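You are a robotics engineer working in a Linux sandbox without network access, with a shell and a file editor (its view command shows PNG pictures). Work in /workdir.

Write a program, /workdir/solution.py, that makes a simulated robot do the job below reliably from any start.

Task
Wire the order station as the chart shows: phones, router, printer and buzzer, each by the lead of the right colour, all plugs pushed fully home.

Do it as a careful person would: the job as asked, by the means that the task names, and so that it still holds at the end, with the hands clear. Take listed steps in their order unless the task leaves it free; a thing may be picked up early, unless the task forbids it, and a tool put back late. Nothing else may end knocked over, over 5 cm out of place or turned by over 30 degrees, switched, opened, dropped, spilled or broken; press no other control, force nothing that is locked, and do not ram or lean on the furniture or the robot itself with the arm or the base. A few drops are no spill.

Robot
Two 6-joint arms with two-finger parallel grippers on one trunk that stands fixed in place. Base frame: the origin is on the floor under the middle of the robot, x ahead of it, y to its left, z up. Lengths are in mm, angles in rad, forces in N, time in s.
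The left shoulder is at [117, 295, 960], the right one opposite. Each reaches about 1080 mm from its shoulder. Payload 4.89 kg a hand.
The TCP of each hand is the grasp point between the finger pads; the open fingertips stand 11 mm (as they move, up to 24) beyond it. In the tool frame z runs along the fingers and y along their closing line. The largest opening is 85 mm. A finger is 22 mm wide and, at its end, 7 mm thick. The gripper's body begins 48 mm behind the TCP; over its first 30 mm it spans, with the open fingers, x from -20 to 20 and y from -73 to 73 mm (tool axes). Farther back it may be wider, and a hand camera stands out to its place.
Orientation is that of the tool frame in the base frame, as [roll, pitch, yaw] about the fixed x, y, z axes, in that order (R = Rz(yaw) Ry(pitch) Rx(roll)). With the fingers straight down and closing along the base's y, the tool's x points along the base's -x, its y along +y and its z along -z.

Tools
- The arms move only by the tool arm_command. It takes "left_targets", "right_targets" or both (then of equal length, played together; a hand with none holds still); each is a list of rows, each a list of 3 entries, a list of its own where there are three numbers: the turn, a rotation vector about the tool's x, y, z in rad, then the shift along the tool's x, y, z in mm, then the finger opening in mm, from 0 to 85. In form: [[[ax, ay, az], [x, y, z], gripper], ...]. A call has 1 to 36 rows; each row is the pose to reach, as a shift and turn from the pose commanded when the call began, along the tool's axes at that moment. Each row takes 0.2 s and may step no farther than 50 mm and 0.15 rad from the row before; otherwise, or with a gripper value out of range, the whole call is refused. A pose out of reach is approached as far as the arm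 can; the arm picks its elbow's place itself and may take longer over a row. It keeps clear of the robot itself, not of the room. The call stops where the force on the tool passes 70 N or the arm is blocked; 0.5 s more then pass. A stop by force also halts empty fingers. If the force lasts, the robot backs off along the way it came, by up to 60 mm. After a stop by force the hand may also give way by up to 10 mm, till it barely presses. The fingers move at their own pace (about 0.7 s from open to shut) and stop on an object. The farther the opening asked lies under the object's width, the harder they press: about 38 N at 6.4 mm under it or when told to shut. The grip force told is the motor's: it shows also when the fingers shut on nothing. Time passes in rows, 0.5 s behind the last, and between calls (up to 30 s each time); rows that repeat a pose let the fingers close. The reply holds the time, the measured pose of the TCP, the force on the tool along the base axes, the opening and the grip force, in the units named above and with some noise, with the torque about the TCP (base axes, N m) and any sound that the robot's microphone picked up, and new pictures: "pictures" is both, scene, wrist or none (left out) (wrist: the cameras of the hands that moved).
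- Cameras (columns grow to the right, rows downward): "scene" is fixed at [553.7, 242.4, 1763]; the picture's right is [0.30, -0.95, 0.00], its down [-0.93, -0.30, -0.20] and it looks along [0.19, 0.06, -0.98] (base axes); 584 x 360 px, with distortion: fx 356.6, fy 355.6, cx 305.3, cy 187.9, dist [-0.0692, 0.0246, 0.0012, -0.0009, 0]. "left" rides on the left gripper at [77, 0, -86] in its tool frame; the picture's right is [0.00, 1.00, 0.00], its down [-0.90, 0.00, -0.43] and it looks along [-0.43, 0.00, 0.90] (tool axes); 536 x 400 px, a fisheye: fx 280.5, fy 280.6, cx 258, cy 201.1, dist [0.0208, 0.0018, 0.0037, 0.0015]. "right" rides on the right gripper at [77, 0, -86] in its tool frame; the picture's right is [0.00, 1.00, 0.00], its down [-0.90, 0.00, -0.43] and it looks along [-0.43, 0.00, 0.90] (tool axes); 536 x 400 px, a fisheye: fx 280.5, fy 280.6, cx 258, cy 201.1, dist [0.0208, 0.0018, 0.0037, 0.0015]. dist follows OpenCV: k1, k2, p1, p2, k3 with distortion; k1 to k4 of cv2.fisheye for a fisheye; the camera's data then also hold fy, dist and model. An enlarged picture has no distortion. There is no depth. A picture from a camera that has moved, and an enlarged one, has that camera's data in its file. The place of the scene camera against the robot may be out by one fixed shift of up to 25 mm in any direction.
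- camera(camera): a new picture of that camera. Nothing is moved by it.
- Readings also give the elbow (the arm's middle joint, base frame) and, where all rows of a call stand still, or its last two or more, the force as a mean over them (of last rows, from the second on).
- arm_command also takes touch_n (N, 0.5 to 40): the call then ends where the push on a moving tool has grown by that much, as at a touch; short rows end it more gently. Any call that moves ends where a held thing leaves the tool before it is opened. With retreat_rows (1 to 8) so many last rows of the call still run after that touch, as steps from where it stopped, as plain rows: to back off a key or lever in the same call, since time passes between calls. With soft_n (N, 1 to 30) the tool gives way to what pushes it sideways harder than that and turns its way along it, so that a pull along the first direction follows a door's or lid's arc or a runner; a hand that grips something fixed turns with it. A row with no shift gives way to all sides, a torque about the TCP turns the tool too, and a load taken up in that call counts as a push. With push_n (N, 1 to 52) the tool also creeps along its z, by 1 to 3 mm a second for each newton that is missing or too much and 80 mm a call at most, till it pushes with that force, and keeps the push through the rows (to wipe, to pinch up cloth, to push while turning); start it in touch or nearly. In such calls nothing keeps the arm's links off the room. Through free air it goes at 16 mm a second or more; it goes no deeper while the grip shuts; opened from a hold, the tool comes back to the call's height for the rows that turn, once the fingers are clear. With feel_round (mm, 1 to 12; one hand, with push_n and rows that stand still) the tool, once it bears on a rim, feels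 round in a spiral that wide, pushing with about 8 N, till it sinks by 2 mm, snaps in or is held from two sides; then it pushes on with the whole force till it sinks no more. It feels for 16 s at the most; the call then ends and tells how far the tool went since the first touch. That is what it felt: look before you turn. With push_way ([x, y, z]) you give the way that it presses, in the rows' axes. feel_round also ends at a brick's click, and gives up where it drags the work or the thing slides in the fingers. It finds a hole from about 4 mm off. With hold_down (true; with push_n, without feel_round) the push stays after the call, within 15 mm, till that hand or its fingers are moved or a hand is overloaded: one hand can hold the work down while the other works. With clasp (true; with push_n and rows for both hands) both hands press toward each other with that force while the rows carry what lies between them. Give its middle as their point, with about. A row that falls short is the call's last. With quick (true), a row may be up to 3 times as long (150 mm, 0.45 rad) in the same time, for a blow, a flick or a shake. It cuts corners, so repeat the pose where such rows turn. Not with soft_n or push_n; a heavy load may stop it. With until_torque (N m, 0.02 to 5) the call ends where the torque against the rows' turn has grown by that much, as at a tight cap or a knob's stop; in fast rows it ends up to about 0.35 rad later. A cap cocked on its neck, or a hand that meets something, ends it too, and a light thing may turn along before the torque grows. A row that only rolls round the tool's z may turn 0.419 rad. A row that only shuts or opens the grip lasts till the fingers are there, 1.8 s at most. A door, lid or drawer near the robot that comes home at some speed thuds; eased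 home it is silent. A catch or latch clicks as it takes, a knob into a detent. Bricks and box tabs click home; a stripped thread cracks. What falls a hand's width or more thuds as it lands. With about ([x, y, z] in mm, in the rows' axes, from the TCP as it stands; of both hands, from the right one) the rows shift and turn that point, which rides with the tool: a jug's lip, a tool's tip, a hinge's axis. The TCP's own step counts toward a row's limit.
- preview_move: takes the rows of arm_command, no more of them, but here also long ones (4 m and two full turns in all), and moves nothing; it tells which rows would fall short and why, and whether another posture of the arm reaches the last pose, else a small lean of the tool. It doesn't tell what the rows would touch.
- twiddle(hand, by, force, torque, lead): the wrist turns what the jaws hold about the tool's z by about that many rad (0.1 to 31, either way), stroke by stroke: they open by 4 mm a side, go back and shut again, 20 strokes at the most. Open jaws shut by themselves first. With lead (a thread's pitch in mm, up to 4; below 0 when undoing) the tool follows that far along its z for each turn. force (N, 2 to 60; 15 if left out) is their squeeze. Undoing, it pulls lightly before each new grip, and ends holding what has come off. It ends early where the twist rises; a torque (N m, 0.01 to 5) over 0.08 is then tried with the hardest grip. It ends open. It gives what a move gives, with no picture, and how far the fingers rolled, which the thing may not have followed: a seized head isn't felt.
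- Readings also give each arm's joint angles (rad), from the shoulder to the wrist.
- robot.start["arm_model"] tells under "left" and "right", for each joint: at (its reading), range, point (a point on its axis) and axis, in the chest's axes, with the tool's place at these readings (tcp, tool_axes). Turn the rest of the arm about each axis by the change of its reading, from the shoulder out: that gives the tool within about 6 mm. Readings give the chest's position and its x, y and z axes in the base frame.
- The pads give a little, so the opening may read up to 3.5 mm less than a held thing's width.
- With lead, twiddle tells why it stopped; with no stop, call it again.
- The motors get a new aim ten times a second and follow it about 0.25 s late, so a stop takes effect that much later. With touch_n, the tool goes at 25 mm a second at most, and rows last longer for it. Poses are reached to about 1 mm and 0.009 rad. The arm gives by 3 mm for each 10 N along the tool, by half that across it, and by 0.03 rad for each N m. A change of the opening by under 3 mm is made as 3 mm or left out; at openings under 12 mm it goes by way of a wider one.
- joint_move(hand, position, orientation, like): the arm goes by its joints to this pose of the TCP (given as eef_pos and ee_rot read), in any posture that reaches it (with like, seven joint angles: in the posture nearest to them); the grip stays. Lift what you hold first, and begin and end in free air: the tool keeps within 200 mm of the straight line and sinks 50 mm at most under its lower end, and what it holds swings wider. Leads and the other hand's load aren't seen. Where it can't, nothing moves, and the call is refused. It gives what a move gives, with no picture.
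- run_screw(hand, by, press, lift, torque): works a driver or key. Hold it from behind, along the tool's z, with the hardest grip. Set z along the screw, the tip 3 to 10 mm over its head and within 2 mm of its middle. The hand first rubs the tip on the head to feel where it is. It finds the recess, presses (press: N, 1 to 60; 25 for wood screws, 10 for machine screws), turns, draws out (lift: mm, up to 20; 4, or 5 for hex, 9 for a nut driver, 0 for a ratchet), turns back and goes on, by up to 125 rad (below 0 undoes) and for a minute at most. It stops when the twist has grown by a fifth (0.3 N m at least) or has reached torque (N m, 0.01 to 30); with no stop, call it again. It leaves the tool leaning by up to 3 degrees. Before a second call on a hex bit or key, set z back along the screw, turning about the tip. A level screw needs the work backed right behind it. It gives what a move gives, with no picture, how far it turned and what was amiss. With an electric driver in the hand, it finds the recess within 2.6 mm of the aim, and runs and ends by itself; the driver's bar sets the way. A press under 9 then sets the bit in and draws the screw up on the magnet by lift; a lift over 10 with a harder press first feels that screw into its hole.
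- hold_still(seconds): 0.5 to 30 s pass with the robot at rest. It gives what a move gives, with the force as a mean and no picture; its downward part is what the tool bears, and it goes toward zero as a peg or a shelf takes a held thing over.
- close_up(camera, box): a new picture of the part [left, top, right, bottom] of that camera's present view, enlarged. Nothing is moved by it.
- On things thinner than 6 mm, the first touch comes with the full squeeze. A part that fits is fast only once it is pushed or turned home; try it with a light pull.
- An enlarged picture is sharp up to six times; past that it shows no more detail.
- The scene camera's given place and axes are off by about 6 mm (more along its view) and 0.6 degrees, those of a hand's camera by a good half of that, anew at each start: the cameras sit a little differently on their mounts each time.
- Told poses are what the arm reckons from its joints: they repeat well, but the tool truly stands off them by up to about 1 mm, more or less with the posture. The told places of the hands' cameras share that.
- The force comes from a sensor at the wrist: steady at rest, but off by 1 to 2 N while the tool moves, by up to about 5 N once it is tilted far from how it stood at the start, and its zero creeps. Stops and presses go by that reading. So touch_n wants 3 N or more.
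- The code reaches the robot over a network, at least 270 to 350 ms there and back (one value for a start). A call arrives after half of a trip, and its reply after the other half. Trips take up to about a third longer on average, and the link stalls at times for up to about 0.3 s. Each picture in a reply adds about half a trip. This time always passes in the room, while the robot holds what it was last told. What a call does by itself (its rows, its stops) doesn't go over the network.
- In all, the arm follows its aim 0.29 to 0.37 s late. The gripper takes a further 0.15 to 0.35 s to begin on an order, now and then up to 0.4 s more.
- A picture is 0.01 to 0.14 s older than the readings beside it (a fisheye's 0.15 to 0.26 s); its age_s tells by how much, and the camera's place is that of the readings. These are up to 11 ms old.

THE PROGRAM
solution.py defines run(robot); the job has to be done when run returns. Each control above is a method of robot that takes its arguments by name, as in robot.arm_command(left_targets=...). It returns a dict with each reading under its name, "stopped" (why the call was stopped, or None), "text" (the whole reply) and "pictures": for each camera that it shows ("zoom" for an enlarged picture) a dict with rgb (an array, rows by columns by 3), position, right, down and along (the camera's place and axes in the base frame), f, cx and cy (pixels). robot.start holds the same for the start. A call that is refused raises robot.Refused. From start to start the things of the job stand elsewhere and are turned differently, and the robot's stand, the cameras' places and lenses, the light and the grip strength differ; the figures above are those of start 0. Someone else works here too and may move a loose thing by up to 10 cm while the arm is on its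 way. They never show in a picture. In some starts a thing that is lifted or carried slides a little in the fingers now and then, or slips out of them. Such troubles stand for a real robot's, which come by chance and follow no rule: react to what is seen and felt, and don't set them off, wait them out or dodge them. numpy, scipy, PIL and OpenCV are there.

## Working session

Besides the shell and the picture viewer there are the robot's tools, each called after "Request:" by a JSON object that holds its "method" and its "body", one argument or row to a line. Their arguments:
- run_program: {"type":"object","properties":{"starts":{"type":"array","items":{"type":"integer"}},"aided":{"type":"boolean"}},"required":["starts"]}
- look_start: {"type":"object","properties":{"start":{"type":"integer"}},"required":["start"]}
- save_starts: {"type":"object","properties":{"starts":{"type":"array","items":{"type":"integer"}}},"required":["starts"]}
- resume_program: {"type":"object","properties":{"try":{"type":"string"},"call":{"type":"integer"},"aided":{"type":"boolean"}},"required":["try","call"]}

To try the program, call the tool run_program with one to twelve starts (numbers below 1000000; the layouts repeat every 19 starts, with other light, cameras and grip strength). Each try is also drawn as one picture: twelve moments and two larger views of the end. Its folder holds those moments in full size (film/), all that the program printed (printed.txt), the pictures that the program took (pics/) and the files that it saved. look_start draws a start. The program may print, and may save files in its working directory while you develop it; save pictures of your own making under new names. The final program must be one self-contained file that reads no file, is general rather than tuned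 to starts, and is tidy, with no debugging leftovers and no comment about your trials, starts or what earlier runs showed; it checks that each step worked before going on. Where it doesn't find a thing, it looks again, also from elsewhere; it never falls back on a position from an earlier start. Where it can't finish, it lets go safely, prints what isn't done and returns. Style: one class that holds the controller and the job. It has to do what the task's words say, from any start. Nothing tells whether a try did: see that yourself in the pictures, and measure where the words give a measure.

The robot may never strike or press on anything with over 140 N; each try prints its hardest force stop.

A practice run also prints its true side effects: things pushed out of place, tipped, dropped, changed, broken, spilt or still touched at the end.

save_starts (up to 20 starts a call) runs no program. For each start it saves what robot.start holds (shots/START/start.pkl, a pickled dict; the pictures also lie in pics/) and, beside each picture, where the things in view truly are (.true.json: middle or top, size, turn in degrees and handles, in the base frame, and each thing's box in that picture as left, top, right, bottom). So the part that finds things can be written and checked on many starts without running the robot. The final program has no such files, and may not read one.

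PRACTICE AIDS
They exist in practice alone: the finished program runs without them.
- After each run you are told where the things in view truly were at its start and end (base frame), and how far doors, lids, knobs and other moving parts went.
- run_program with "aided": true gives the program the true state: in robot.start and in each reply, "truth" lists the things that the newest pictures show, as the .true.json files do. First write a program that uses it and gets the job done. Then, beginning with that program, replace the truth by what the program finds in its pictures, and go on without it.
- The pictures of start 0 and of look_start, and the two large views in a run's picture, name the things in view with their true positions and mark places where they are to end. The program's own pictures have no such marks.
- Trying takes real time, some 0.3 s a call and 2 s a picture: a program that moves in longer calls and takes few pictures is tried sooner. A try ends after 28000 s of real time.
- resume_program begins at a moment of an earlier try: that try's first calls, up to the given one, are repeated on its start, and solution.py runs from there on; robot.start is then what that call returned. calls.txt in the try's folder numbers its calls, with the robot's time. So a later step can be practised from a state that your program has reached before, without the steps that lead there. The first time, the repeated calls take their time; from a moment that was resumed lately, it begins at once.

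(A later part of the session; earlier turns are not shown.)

Request:
{"method": "run_program", "body": {
  "starts": [183,214,221,228,223,227,217,212,216,218,219,220]
}}

```text
start 183: the program ran to its end; ended at 671 s after 291 calls; force stops 0; side effects: none; picture: runs/039_start183/film.png
truly, at the start (base frame, mm): green lead middle [718.0, 582.0, 744.0]; green plug middle [769.0, 700.0, 745.0], turned -7.0 degrees; green plug middle [727.0, 709.0, 745.0], turned -12.0 degrees; yellow lead middle [699.0, 623.0, 744.0]; yellow plug middle [684.0, 748.0, 745.0], turned 18.0 degrees; yellow plug middle [640.0, 739.0, 744.0], turned 11.0 degrees; pink lead middle [731.0, 211.0, 743.0]; pink plug middle [739.0, 320.0, 745.0], turned -3.0 degrees; pink plug middle [695.0, 320.0, 744.0], turned -3.0 degrees; black lead middle [682.0, 316.0, 742.0]; black plug middle [739.0, 432.0, 746.0], turned -16.0 degrees; black plug middle [697.0, 444.0, 746.0], turned -16.0 degrees; blue lead middle [716.0, -17.0, 744.0]; blue plug middle [770.0, 107.0, 746.0], turned -23.0 degrees; blue plug middle [740.0, 103.0, 746.0], turned -21.0 degrees; white lead middle [674.0, 9.0, 742.0]
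truly, at the end (base frame, mm): green lead middle [706.0, 519.0, 759.0]; green plug middle [800.0, 365.0, 780.0], turned -90.0 degrees; green plug middle [799.0, 675.0, 780.0], turned -90.0 degrees; yellow lead middle [718.0, 467.0, 769.0]; yellow plug middle [800.0, 325.0, 780.0], turned -90.0 degrees; yellow plug middle [799.0, 583.0, 780.0], turned 90.0 degrees; pink lead middle [699.0, 414.0, 755.0]; pink plug middle [800.0, 405.0, 780.0], turned -90.0 degrees; pink plug middle [799.0, 491.0, 780.0], turned -90.0 degrees; black lead middle [707.0, 316.0, 760.0]; black plug middle [801.0, 222.0, 780.0], turned -90.0 degrees; black plug middle [801.0, 285.0, 780.0], turned -90.0 degrees; blue lead middle [676.0, 140.0, 758.0]; blue plug middle [802.0, 102.0, 780.0], turned -90.0 degrees; blue plug middle [802.0, 174.0, 780.0], turned -90.0 degrees; white lead middle [676.0, 13.0, 759.0]
All twelve plugs are home.

start 214: the program ran to its end; ended at 950 s after 425 calls; force stops 0; side effects: none; picture: runs/039_start214/film.png
truly, at the start (base frame, mm): green lead middle [860.0, 583.0, 742.0]; green plug middle [870.0, 711.0, 745.0], turned 5.0 degrees; green plug middle [827.0, 706.0, 744.0], turned 5.0 degrees; yellow lead middle [670.0, 566.0, 742.0]; yellow plug middle [761.0, 658.0, 745.0], turned -35.0 degrees; yellow plug middle [724.0, 682.0, 744.0], turned -35.0 degrees; pink lead middle [787.0, 152.0, 750.0]; pink plug middle [806.0, 265.0, 745.0], turned 32.0 degrees; pink plug middle [769.0, 240.0, 744.0], turned 32.0 degrees; black lead middle [800.0, 361.0, 742.0]; black plug middle [838.0, 486.0, 746.0], turned 16.0 degrees; black plug middle [796.0, 476.0, 746.0], turned 14.0 degrees; blue lead middle [769.0, -62.0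, 742.0]; blue plug middle [808.0, 58.0, 746.0], turned -18.0 degrees; blue plug middle [766.0, 71.0, 746.0], turned -18.0 degrees; white lead middle [661.0, -120.0, 742.0]
truly, at the end (base frame, mm): green lead middle [758.0, 465.0, 758.0]; green plug middle [850.0, 315.0, 779.0], turned -90.0 degrees; green plug middle [849.0, 625.0, 780.0], turned -90.0 degrees; yellow lead middle [743.0, 406.0, 757.0]; yellow plug middle [850.0, 275.0, 779.0], turned -90.0 degrees; yellow plug middle [849.0, 533.0, 780.0], turned -90.0 degrees; pink lead middle [766.0, 448.0, 769.0]; pink plug middle [850.0, 355.0, 780.0], turned -90.0 degrees; pink plug middle [849.0, 441.0, 780.0], turned -90.0 degrees; black lead middle [777.0, 242.0, 758.0]; black plug middle [851.0, 172.0, 780.0], turned -90.0 degrees; black plug middle [851.0, 235.0, 780.0], turned -90.0 degrees; blue lead middle [728.0, 70.0, 758.0]; blue plug middle [852.0, 52.0, 780.0], turned -90.0 degrees; blue plug middle [852.0, 124.0, 780.0], turned -90.0 degrees; white lead middle [726.0, -39.0, 759.0]
All twelve plugs are home.

start 221: the program ran to its end; ended at 608 s after 291 calls; force stops 0; side effects: none; picture: runs/039_start221/film.png
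truly, at the start (base frame, mm): green lead middle [718.0, 582.0, 744.0]; green plug middle [769.0, 700.0, 745.0], turned -7.0 degrees; green plug middle [727.0, 709.0, 745.0], turned -12.0 degrees; yellow lead middle [699.0, 623.0, 744.0]; yellow plug middle [684.0, 748.0, 745.0], turned 18.0 degrees; yellow plug middle [640.0, 739.0, 744.0], turned 11.0 degrees; pink lead middle [731.0, 211.0, 743.0]; pink plug middle [739.0, 320.0, 745.0], turned -3.0 degrees; pink plug middle [695.0, 320.0, 744.0], turned -3.0 degrees; black lead middle [682.0, 316.0, 742.0]; black plug middle [739.0, 432.0, 746.0], turned -16.0 degrees; black plug middle [697.0, 444.0, 746.0], turned -16.0 degrees; blue lead middle [716.0, -17.0, 744.0]; blue plug middle [770.0, 107.0, 746.0], turned -23.0 degrees; blue plug middle [740.0, 103.0, 746.0], turned -21.0 degrees; white lead middle [674.0, 9.0, 742.0]
truly, at the end (base frame, mm): green lead middle [706.0, 519.0, 760.0]; green plug middle [800.0, 365.0, 780.0], turned -90.0 degrees; green plug middle [799.0, 675.0, 780.0], turned -90.0 degrees; yellow lead middle [718.0, 468.0, 769.0]; yellow plug middle [800.0, 325.0, 780.0], turned -90.0 degrees; yellow plug middle [799.0, 583.0, 780.0], turned 90.0 degrees; pink lead middle [698.0, 416.0, 755.0]; pink plug middle [800.0, 405.0, 780.0], turned -90.0 degrees; pink plug middle [799.0, 491.0, 780.0], turned -90.0 degrees; black lead middle [707.0, 317.0, 760.0]; black plug middle [801.0, 222.0, 780.0], turned -90.0 degrees; black plug middle [801.0, 285.0, 780.0], turned -90.0 degrees; blue lead middle [676.0, 140.0, 758.0]; blue plug middle [802.0, 102.0, 780.0], turned -90.0 degrees; blue plug middle [802.0, 174.0, 780.0], turned -90.0 degrees; white lead middle [676.0, 13.0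, 759.0]
All twelve plugs are home.

start 228: the program ran to its end; ended at 781 s after 361 calls; force stops 0; side effects: none; picture: runs/039_start228/film.png
truly, at the start (base frame, mm): green lead middle [765.0, 518.0, 742.0]; green plug middle [795.0, 638.0, 745.0], turned 24.0 degrees; green plug middle [755.0, 619.0, 744.0], turned 24.0 degrees; yellow lead middle [639.0, 493.0, 742.0]; yellow plug middle [691.0, 611.0, 745.0], turned -14.0 degrees; yellow plug middle [648.0, 621.0, 744.0], turned -14.0 degrees; pink lead middle [762.0, 224.0, 743.0]; pink plug middle [739.0, 352.0, 745.0], turned 18.0 degrees; pink plug middle [701.0, 335.0, 745.0], turned 20.0 degrees; black lead middle [739.0, 303.0, 743.0]; black plug middle [767.0, 428.0, 746.0], turned 1.0 degrees; black plug middle [723.0, 431.0, 746.0], turned -4.0 degrees; blue lead middle [725.0, -25.0, 742.0]; blue plug middle [774.0, 96.0, 746.0], turned -12.0 degrees; blue plug middle [731.0, 105.0, 746.0], turned -12.0 degrees; white lead middle [639.0, -2.0, 742.0]
truly, at the end (base frame, mm): green lead middle [706.0, 524.0, 758.0]; green plug middle [800.0, 365.0, 780.0], turned -90.0 degrees; green plug middle [799.0, 675.0, 780.0], turned -90.0 degrees; yellow lead middle [693.0, 454.0, 758.0]; yellow plug middle [800.0, 325.0, 780.0], turned -90.0 degrees; yellow plug middle [799.0, 583.0, 780.0], turned -90.0 degrees; pink lead middle [735.0, 373.0, 763.0]; pink plug middle [800.0, 405.0, 780.0], turned -90.0 degrees; pink plug middle [799.0, 491.0, 780.0], turned -90.0 degrees; black lead middle [722.0, 278.0, 757.0]; black plug middle [801.0, 222.0, 780.0], turned -90.0 degrees; black plug middle [801.0, 285.0, 780.0], turned -90.0 degrees; blue lead middle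 [676.0, 142.0, 758.0]; blue plug middle [803.0, 102.0, 780.0], turned -90.0 degrees; blue plug middle [802.0, 174.0, 780.0], turned -90.0 degrees; white lead middle [676.0, 13.0, 758.0]
All twelve plugs are home.

start 223: the program ran to its end; ended at 736 s after 339 calls; force stops 0; side effects: none; picture: runs/039_start223/film.png
truly, at the start (base frame, mm): green lead middle [888.0, -226.0, 742.0]; green plug middle [1002.0, -167.0, 745.0], turned -53.0 degrees; green plug middle [975.0, -133.0, 744.0], turned -53.0 degrees; yellow lead middle [683.0, -187.0, 742.0]; yellow plug middle [806.0, -146.0, 745.0], turned -62.0 degrees; yellow plug middle [784.0, -108.0, 744.0], turned -62.0 degrees; pink lead middle [597.0, -488.0, 742.0]; pink plug middle [689.0, -395.0, 745.0], turned -29.0 degrees; pink plug middle [650.0, -375.0, 745.0], turned -29.0 degrees; black lead middle [608.0, -346.0, 742.0]; black plug middle [738.0, -353.0, 746.0], turned -79.0 degrees; black plug middle [729.0, -310.0, 746.0], turned -79.0 degrees; blue lead middle [386.0, -648.0, 742.0]; blue plug middle [501.0, -585.0, 746.0], turned -52.0 degrees; blue plug middle [474.0, -550.0, 746.0], turned -52.0 degrees; white lead middle [323.0, -601.0, 742.0]
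truly, at the end (base frame, mm): green lead middle [759.0, -238.0, 762.0]; green plug middle [718.0, -413.0, 779.0], turned -135.0 degrees; green plug middle [937.0, -193.0, 780.0], turned -135.0 degrees; yellow lead middle [705.0, -275.0, 760.0]; yellow plug middle [690.0, -442.0, 780.0], turned -135.0 degrees; yellow plug middle [872.0, -259.0, 780.0], turned -135.0 degrees; pink lead middle [696.0, -262.0, 755.0]; pink plug middle [747.0, -385.0, 780.0], turned -135.0 degrees; pink plug middle [807.0, -324.0, 780.0], turned -135.0 degrees; black lead middle [561.0, -396.0, 758.0]; black plug middle [617.0, -515.0, 780.0], turned -135.0 degrees; black plug middle [662.0, -470.0, 780.0], turned -135.0 degrees; blue lead middle [473.0, -483.0, 758.0]; blue plug middle [534.0, -601.0, 780.0], turned -135.0 degrees; blue plug middle [585.0, -550.0, 780.0], turned -135.0 degrees; white lead middle [381.0, -574.0, 759.0]
All twelve plugs are home.

start 227: the program ran to its end; ended at 825 s after 376 calls; force stops 0; side effects: none; picture: runs/039_start227/film.png
truly, at the start (base frame, mm): green lead middle [747.0, 360.0, 742.0]; green plug middle [765.0, 488.0, 745.0], turned 2.0 degrees; green plug middle [721.0, 485.0, 744.0], turned 2.0 degrees; yellow lead middle [697.0, 562.0, 742.0]; yellow plug middle [769.0, 670.0, 745.0], turned -24.0 degrees; yellow plug middle [729.0, 686.0, 744.0], turned -24.0 degrees; pink lead middle [756.0, 82.0, 743.0]; pink plug middle [773.0, 210.0, 745.0], turned 3.0 degrees; pink plug middle [726.0, 207.0, 744.0], turned 4.0 degrees; black lead middle [725.0, 198.0, 743.0]; black plug middle [755.0, 320.0, 747.0], turned 6.0 degrees; black plug middle [710.0, 329.0, 746.0], turned -8.0 degrees; blue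 lead middle [685.0, -71.0, 743.0]; blue plug middle [753.0, 51.0, 746.0], turned -20.0 degrees; blue plug middle [701.0, 50.0, 746.0], turned -27.0 degrees; white lead middle [611.0, -159.0, 743.0]
truly, at the end (base frame, mm): green lead middle [706.0, 421.0, 761.0]; green plug middle [800.0, 265.0, 780.0], turned -90.0 degrees; green plug middle [799.0, 575.0, 780.0], turned -90.0 degrees; yellow lead middle [695.0, 355.0, 756.0]; yellow plug middle [800.0, 225.0, 779.0], turned -91.0 degrees; yellow plug middle [799.0, 483.0, 780.0], turned -90.0 degrees; pink lead middle [734.0, 269.0, 765.0]; pink plug middle [800.0, 305.0, 780.0], turned -90.0 degrees; pink plug middle [799.0, 391.0, 780.0], turned -90.0 degrees; black lead middle [693.0, 187.0, 758.0]; black plug middle [801.0, 122.0, 780.0], turned -91.0 degrees; black plug middle [801.0, 185.0, 780.0], turned -90.0 degrees; blue lead middle [676.0, 28.0, 757.0]; blue plug middle [802.0, 2.0, 780.0], turned -90.0 degrees; blue plug middle [802.0, 74.0, 779.0], turned -90.0 degrees; white lead middle [676.0, -86.0, 759.0]
All twelve plugs are home.

start 217: the program ran to its end; ended at 754 s after 337 calls; force stops 0; side effects: none; picture: runs/039_start217/film.png
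truly, at the start (base frame, mm): green lead middle [802.0, 495.0, 742.0]; green plug middle [855.0, 613.0, 745.0], turned -14.0 degrees; green plug middle [812.0, 623.0, 744.0], turned -14.0 degrees; yellow lead middle [695.0, 531.0, 742.0]; yellow plug middle [751.0, 647.0, 745.0], turned -16.0 degrees; yellow plug middle [708.0, 658.0, 744.0], turned -16.0 degrees; pink lead middle [730.0, 106.0, 742.0]; pink plug middle [797.0, 216.0, 745.0], turned -22.0 degrees; pink plug middle [756.0, 231.0, 744.0], turned -22.0 degrees; black lead middle [667.0, 204.0, 742.0]; black plug middle [719.0, 322.0, 746.0], turned -13.0 degrees; black plug middle [676.0, 333.0, 746.0], turned -13.0 degrees; blue lead middle [794.0, -129.0, 744.0]; blue plug middle [816.0, -1.0, 746.0], turned 3.0 degrees; blue plug middle [772.0, 0.0, 746.0], turned 4.0 degrees; white lead middle [763.0, -146.0, 743.0]
truly, at the end (base frame, mm): green lead middle [755.0, 418.0, 763.0]; green plug middle [850.0, 265.0, 780.0], turned -90.0 degrees; green plug middle [849.0, 575.0, 780.0], turned -90.0 degrees; yellow lead middle [743.0, 354.0, 759.0]; yellow plug middle [850.0, 225.0, 780.0], turned -90.0 degrees; yellow plug middle [849.0, 483.0, 780.0], turned -90.0 degrees; pink lead middle [727.0, 345.0, 756.0]; pink plug middle [850.0, 305.0, 780.0], turned -90.0 degrees; pink plug middle [849.0, 391.0, 780.0], turned -90.0 degrees; black lead middle [726.0, 160.0, 758.0]; black plug middle [851.0, 122.0, 780.0], turned -90.0 degrees; black plug middle [851.0, 185.0, 780.0], turned -90.0 degrees; blue lead middle [742.0, -8.0, 756.0]; blue plug middle [852.0, 2.0, 780.0], turned -90.0 degrees; blue plug middle [852.0, 74.0, 780.0], turned -90.0 degrees; white lead middle [733.0, -64.0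, 758.0]
All twelve plugs are home.

start 212: the program ran to its end; ended at 740 s after 349 calls; force stops 0; side effects: none; picture: runs/039_start212/film.png
truly, at the start (base frame, mm): green lead middle [708.0, 676.0, 745.0]; green plug middle [775.0, 783.0, 745.0], turned -21.0 degrees; green plug middle [734.0, 798.0, 744.0], turned -21.0 degrees; yellow lead middle [686.0, 579.0, 742.0]; yellow plug middle [688.0, 709.0, 745.0], turned 9.0 degrees; yellow plug middle [645.0, 700.0, 744.0], turned 9.0 degrees; pink lead middle [727.0, 235.0, 742.0]; pink plug middle [767.0, 358.0, 745.0], turned -8.0 degrees; pink plug middle [723.0, 363.0, 744.0], turned -8.0 degrees; black lead middle [612.0, 293.0, 742.0]; black plug middle [669.0, 408.0, 746.0], turned -16.0 degrees; black plug middle [627.0, 421.0, 746.0], turned -16.0 degrees; blue lead middle [716.0, 53.0, 743.0]; blue plug middle [760.0, 175.0, 746.0], turned -10.0 degrees; blue plug middle [717.0, 182.0, 746.0], turned -10.0 degrees; white lead middle [744.0, -39.0, 742.0]
truly, at the end (base frame, mm): green lead middle [704.0, 569.0, 762.0]; green plug middle [800.0, 415.0, 780.0], turned -90.0 degrees; green plug middle [799.0, 725.0, 780.0], turned -90.0 degrees; yellow lead middle [692.0, 503.0, 760.0]; yellow plug middle [800.0, 375.0, 780.0], turned -90.0 degrees; yellow plug middle [799.0, 633.0, 780.0], turned -90.0 degrees; pink lead middle [677.0, 492.0, 756.0]; pink plug middle [800.0, 455.0, 780.0], turned -90.0 degrees; pink plug middle [799.0, 541.0, 780.0], turned -90.0 degrees; black lead middle [676.0, 309.0, 758.0]; black plug middle [801.0, 272.0, 780.0], turned -90.0 degrees; black plug middle [801.0, 335.0, 780.0], turned -90.0 degrees; blue lead middle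 [680.0, 173.0, 757.0]; blue plug middle [802.0, 152.0, 780.0], turned -90.0 degrees; blue plug middle [802.0, 224.0, 780.0], turned -90.0 degrees; white lead middle [678.0, 75.0, 758.0]
All twelve plugs are home.

start 216: the program ran to its end; ended at 679 s after 309 calls; force stops 0; side effects: none; picture: runs/039_start216/film.png
truly, at the start (base frame, mm): green lead middle [834.0, 603.0, 742.0]; green plug middle [930.0, 692.0, 745.0], turned -31.0 degrees; green plug middle [891.0, 713.0, 744.0], turned -31.0 degrees; yellow lead middle [699.0, 433.0, 742.0]; yellow plug middle [718.0, 561.0, 745.0], turned 1.0 degrees; yellow plug middle [674.0, 559.0, 744.0], turned 1.0 degrees; pink lead middle [778.0, 172.0, 742.0]; pink plug middle [809.0, 297.0, 745.0], turned -4.0 degrees; pink plug middle [765.0, 299.0, 744.0], turned -4.0 degrees; black lead middle [729.0, 237.0, 742.0]; black plug middle [747.0, 367.0, 746.0], turned 18.0 degrees; black plug middle [702.0, 357.0, 746.0], turned 15.0 degrees; blue lead middle [773.0, -111.0, 742.0]; blue plug middle [807.0, 16.0, 746.0], turned -5.0 degrees; blue plug middle [763.0, 20.0, 746.0], turned -5.0 degrees; white lead middle [701.0, -92.0, 742.0]
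truly, at the end (base frame, mm): green lead middle [755.0, 473.0, 763.0]; green plug middle [850.0, 315.0, 780.0], turned -90.0 degrees; green plug middle [849.0, 625.0, 780.0], turned -90.0 degrees; yellow lead middle [743.0, 403.0, 759.0]; yellow plug middle [850.0, 275.0, 780.0], turned -90.0 degrees; yellow plug middle [849.0, 533.0, 780.0], turned -90.0 degrees; pink lead middle [727.0, 395.0, 755.0]; pink plug middle [850.0, 355.0, 780.0], turned -90.0 degrees; pink plug middle [849.0, 441.0, 780.0], turned -90.0 degrees; black lead middle [733.0, 237.0, 758.0]; black plug middle [851.0, 172.0, 780.0], turned -90.0 degrees; black plug middle [851.0, 235.0, 780.0], turned -90.0 degrees; blue lead middle [726.0, 93.0, 758.0]; blue plug middle [852.0, 52.0, 780.0], turned -90.0 degrees; blue plug middle [852.0, 124.0, 780.0], turned -90.0 degrees; white lead middle [726.0, -37.0, 758.0]
All twelve plugs are home.

start 218: the program ran to its end; ended at 715 s after 346 calls; force stops 0; side effects: none; picture: runs/039_start218/film.png
truly, at the start (base frame, mm): green lead middle [774.0, 611.0, 742.0]; green plug middle [818.0, 732.0, 745.0], turned -10.0 degrees; green plug middle [775.0, 739.0, 744.0], turned -10.0 degrees; yellow lead middle [689.0, 633.0, 742.0]; yellow plug middle [725.0, 757.0, 745.0], turned -6.0 degrees; yellow plug middle [681.0, 760.0, 744.0], turned -6.0 degrees; pink lead middle [699.0, 287.0, 742.0]; pink plug middle [761.0, 401.0, 745.0], turned -19.0 degrees; pink plug middle [719.0, 414.0, 744.0], turned -19.0 degrees; black lead middle [693.0, 210.0, 744.0]; black plug middle [686.0, 298.0, 746.0], turned -23.0 degrees; black plug middle [646.0, 315.0, 746.0], turned -23.0 degrees; blue lead middle [715.0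, -65.0, 742.0]; blue plug middle [771.0, 53.0, 746.0], turned -16.0 degrees; blue plug middle [728.0, 65.0, 746.0], turned -16.0 degrees; white lead middle [637.0, 11.0, 742.0]
truly, at the end (base frame, mm): green lead middle [705.0, 518.0, 763.0]; green plug middle [800.0, 365.0, 780.0], turned -90.0 degrees; green plug middle [799.0, 675.0, 780.0], turned -90.0 degrees; yellow lead middle [693.0, 454.0, 759.0]; yellow plug middle [800.0, 325.0, 780.0], turned -90.0 degrees; yellow plug middle [799.0, 583.0, 780.0], turned -90.0 degrees; pink lead middle [677.0, 445.0, 756.0]; pink plug middle [800.0, 405.0, 780.0], turned -90.0 degrees; pink plug middle [799.0, 491.0, 780.0], turned -90.0 degrees; black lead middle [727.0, 188.0, 760.0]; black plug middle [801.0, 222.0, 780.0], turned -90.0 degrees; black plug middle [801.0, 285.0, 780.0], turned -90.0 degrees; blue lead middle [676.0, 138.0, 758.0]; blue plug middle [802.0, 102.0, 780.0], turned -90.0 degrees; blue plug middle [802.0, 174.0, 780.0], turned -90.0 degrees; white lead middle [678.0, 13.0, 756.0]
All twelve plugs are home.

start 219: the program ran to its end; ended at 627 s after 287 calls; force stops 0; side effects: none; picture: runs/039_start219/film.png
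truly, at the start (base frame, mm): green lead middle [704.0, 513.0, 742.0]; green plug middle [771.0, 623.0, 745.0], turned -22.0 degrees; green plug middle [730.0, 638.0, 744.0], turned -22.0 degrees; yellow lead middle [626.0, 474.0, 742.0]; yellow plug middle [673.0, 594.0, 745.0], turned -12.0 degrees; yellow plug middle [630.0, 602.0, 744.0], turned -12.0 degrees; pink lead middle [717.0, 252.0, 743.0]; pink plug middle [758.0, 370.0, 745.0], turned -14.0 degrees; pink plug middle [715.0, 379.0, 744.0], turned -14.0 degrees; black lead middle [716.0, 150.0, 742.0]; black plug middle [692.0, 277.0, 746.0], turned 21.0 degrees; black plug middle [651.0, 261.0, 746.0], turned 21.0 degrees; blue lead middle [621.0, -35.0, 742.0]; blue plug middle [676.0, 84.0, 746.0], turned -15.0 degrees; blue plug middle [633.0, 95.0, 746.0], turned -15.0 degrees; white lead middle [698.0, -141.0, 742.0]
truly, at the end (base frame, mm): green lead middle [705.0, 469.0, 761.0]; green plug middle [800.0, 315.0, 780.0], turned -90.0 degrees; green plug middle [799.0, 625.0, 780.0], turned -90.0 degrees; yellow lead middle [693.0, 404.0, 757.0]; yellow plug middle [800.0, 275.0, 780.0], turned -90.0 degrees; yellow plug middle [799.0, 533.0, 780.0], turned -90.0 degrees; pink lead middle [729.0, 322.0, 763.0]; pink plug middle [800.0, 355.0, 779.0], turned -90.0 degrees; pink plug middle [799.0, 441.0, 780.0], turned -89.0 degrees; black lead middle [688.0, 237.0, 757.0]; black plug middle [801.0, 172.0, 780.0], turned -90.0 degrees; black plug middle [801.0, 235.0, 780.0], turned -90.0 degrees; blue lead middle [676.0, 91.0, 758.0]; blue plug middle [802.0, 52.0, 780.0], turned -90.0 degrees; blue plug middle [802.0, 124.0, 779.0], turned -90.0 degrees; white lead middle [676.0, -41.0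, 758.0]
All twelve plugs are home.

start 220: the program ran to its end; ended at 609 s after 287 calls; force stops 0; side effects: none; picture: runs/039_start220/film.png
truly, at the start (base frame, mm): green lead middle [842.0, -156.0, 742.0]; green plug middle [970.0, -154.0, 745.0], turned -79.0 degrees; green plug middle [961.0, -111.0, 744.0], turned -79.0 degrees; yellow lead middle [730.0, -185.0, 743.0]; yellow plug middle [830.0, -111.0, 745.0], turned -43.0 degrees; yellow plug middle [797.0, -82.0, 744.0], turned -43.0 degrees; pink lead middle [592.0, -445.0, 742.0]; pink plug middle [697.0, -370.0, 745.0], turned -45.0 degrees; pink plug middle [665.0, -340.0, 744.0], turned -45.0 degrees; black lead middle [553.0, -333.0, 742.0]; black plug middle [672.0, -283.0, 746.0], turned -57.0 degrees; black plug middle [649.0, -246.0, 746.0], turned -57.0 degrees; blue lead middle [427.0, -672.0, 742.0]; blue plug middle [499.0, -559.0, 746.0], turned -12.0 degrees; blue plug middle [456.0, -551.0, 746.0], turned -12.0 degrees; white lead middle [309.0, -584.0, 742.0]
truly, at the end (base frame, mm): green lead middle [758.0, -238.0, 762.0]; green plug middle [718.0, -414.0, 780.0], turned -135.0 degrees; green plug middle [937.0, -194.0, 780.0], turned -135.0 degrees; yellow lead middle [706.0, -273.0, 759.0]; yellow plug middle [690.0, -442.0, 780.0], turned -135.0 degrees; yellow plug middle [871.0, -259.0, 780.0], turned -135.0 degrees; pink lead middle [689.0, -269.0, 755.0]; pink plug middle [746.0, -385.0, 780.0], turned -135.0 degrees; pink plug middle [807.0, -324.0, 780.0], turned -135.0 degrees; black lead middle [550.0, -405.0, 758.0]; black plug middle [617.0, -515.0, 780.0], turned -135.0 degrees; black plug middle [662.0, -470.0, 780.0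], turned -135.0 degrees; blue lead middle [482.0, -476.0, 758.0]; blue plug middle [534.0, -601.0, 780.0], turned -135.0 degrees; blue plug middle [585.0, -550.0, 780.0], turned -135.0 degrees; white lead middle [381.0, -575.0, 760.0]
All twelve plugs are home.
```

```bash
cd /workdir && cat lastv.py && cat allv.py && ls runs | grep 039 && cmp solution.py final_v8.py && echo same; wc -l solution.py
```

```text
import sys,glob,cv2,numpy as np
run=sys.argv[1]; starts=sys.argv[3:]; S=int(sys.argv[2])
rows=[]
for s in starts:
    fs=sorted(glob.glob(f'runs/{run}_start{s}/pics/*_zoom.png'))[-3:]
    ims=[]
    for f in fs:
        im=cv2.imread(f); im=(255*(im/255.)**0.75).astype(np.uint8)
        im=cv2.resize(im,(S,S),interpolation=cv2.INTER_AREA)[int(S*.38):int(S*.95)].copy()
        cv2.putText(im,s+':'+f.split('/')[-1][:3],(4,18),0,0.6,(255,255,255),2)
        ims.append(im)
    rows.append(np.hstack(ims))
cv2.imwrite('v/a.png',np.vstack(rows))
import sys,glob,cv2,numpy as np
run=sys.argv[1]; a,b=int(sys.argv[2]),int(sys.argv[3]); S=int(sys.argv[4]); C=int(sys.argv[5])
fs=[f for f in sorted(glob.glob(f'runs/{run}/pics/*_zoom.png')) if a<=int(f.split('/')[-1][:3])<=b]
ims=[]
for f in fs:
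    im=cv2.imread(f); im=(255*(im/255.)**0.75).astype(np.uint8)
    im=cv2.resize(im,(S,S),interpolation=cv2.INTER_AREA)
    cv2.putText(im,f.split('/')[-1][:3],(3,13),0,0.45,(255,255,255),1)
    ims.append(im)
while len(ims)%C: ims.append(np.zeros_like(ims[0]))
cv2.imwrite('v/a.png',np.vstack([np.hstack(ims[i:i+C]) for i in range(0,len(ims),C)]))
print(len(fs))
039_start183
039_start212
039_start214
039_start216
039_start217
039_start218
039_start219
039_start220
039_start221
039_start223
039_start227
039_start228
same
1579 solution.py
```

```bash
cd /workdir && ls runs/039_start214 runs/039_start214/pics | head -150; cat runs/039_start214/printed.txt
```

```text
runs/039_start214:
calls.txt
film
film.png
pics
printed.txt
solution.py

runs/039_start214/pics:
000_left.json
000_left.png
000_right.json
000_right.png
000_scene.json
000_scene.png
004_left.json
004_left.png
006_zoom.json
006_zoom.png
009_zoom.json
009_zoom.png
011_zoom.json
011_zoom.png
014_zoom.json
014_zoom.png
017_zoom.json
017_zoom.png
019_zoom.json
019_zoom.png
022_zoom.json
022_zoom.png
024_zoom.json
024_zoom.png
031_zoom.json
031_zoom.png
034_zoom.json
034_zoom.png
037_zoom.json
037_zoom.png
040_zoom.json
040_zoom.png
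051_zoom.json
051_zoom.png
054_zoom.json
054_zoom.png
056_zoom.json
056_zoom.png
064_zoom.json
064_zoom.png
067_zoom.json
067_zoom.png
076_zoom.json
076_zoom.png
078_zoom.json
078_zoom.png
081_zoom.json
081_zoom.png
088_zoom.json
088_zoom.png
090_zoom.json
090_zoom.png
099_zoom.json
099_zoom.png
102_zoom.json
102_zoom.png
104_zoom.json
104_zoom.png
111_zoom.json
111_zoom.png
114_zoom.json
114_zoom.png
122_zoom.json
122_zoom.png
124_zoom.json
124_zoom.png
127_zoom.json
127_zoom.png
135_zoom.json
135_zoom.png
137_zoom.json
137_zoom.png
147_zoom.json
147_zoom.png
149_zoom.json
149_zoom.png
151_zoom.json
151_zoom.png
158_zoom.json
158_zoom.png
160_zoom.json
160_zoom.png
168_zoom.json
168_zoom.png
170_zoom.json
170_zoom.png
180_zoom.json
180_zoom.png
182_zoom.json
182_zoom.png
184_zoom.json
184_zoom.png
191_zoom.json
191_zoom.png
193_zoom.json
193_zoom.png
201_zoom.json
201_zoom.png
203_zoom.json
203_zoom.png
205_zoom.json
205_zoom.png
214_zoom.json
214_zoom.png
217_zoom.json
217_zoom.png
219_zoom.json
219_zoom.png
221_zoom.json
221_zoom.png
228_zoom.json
228_zoom.png
230_zoom.json
230_zoom.png
237_zoom.json
237_zoom.png
239_zoom.json
239_zoom.png
242_zoom.json
242_zoom.png
244_zoom.json
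244_zoom.png
246_zoom.json
246_zoom.png
248_zoom.json
248_zoom.png
250_zoom.json
250_zoom.png
253_zoom.json
253_zoom.png
260_zoom.json
260_zoom.png
262_zoom.json
262_zoom.png
271_zoom.json
271_zoom.png
273_zoom.json
273_zoom.png
275_zoom.json
275_zoom.png
281_zoom.json
All twelve plugs are home.
```

```bash
cd /workdir && cat > last6.py <<'EOF'
import sys,glob,cv2,numpy as np
run=sys.argv[1]; S=int(sys.argv[2]); out=sys.argv[3]; starts=sys.argv[4:]
rows=[]
for s in starts:
    fs=sorted(glob.glob(f'runs/{run}_start{s}/pics/*_zoom.png'))[-6:]
    ims=[]
    for f in fs:
        im=cv2.imread(f); im=(255*(im/255.)**0.75).astype(np.uint8)
        h,w=im.shape[:2]
        im=cv2.resize(im,(S,int(S*h/w)),interpolation=cv2.INTER_AREA)
        cv2.putText(im,s+':'+f.split('/')[-1][:3],(4,18),0,0.6,(255,255,255),2)
        ims.append(im)
    rows.append(np.hstack(ims))
cv2.imwrite(out,np.vstack(rows))
print(np.vstack(rows).shape)
EOF
python3 last6.py 039 320 v/a.png 183 212 214 216; python3 last6.py 039 320 v/b.png 217 218 219 220; python3 last6.py 039 320 v/c.png 221 223 227 228
```

```text
(1280, 1920, 3)
(1280, 1920, 3)
(1280, 1920, 3)
```

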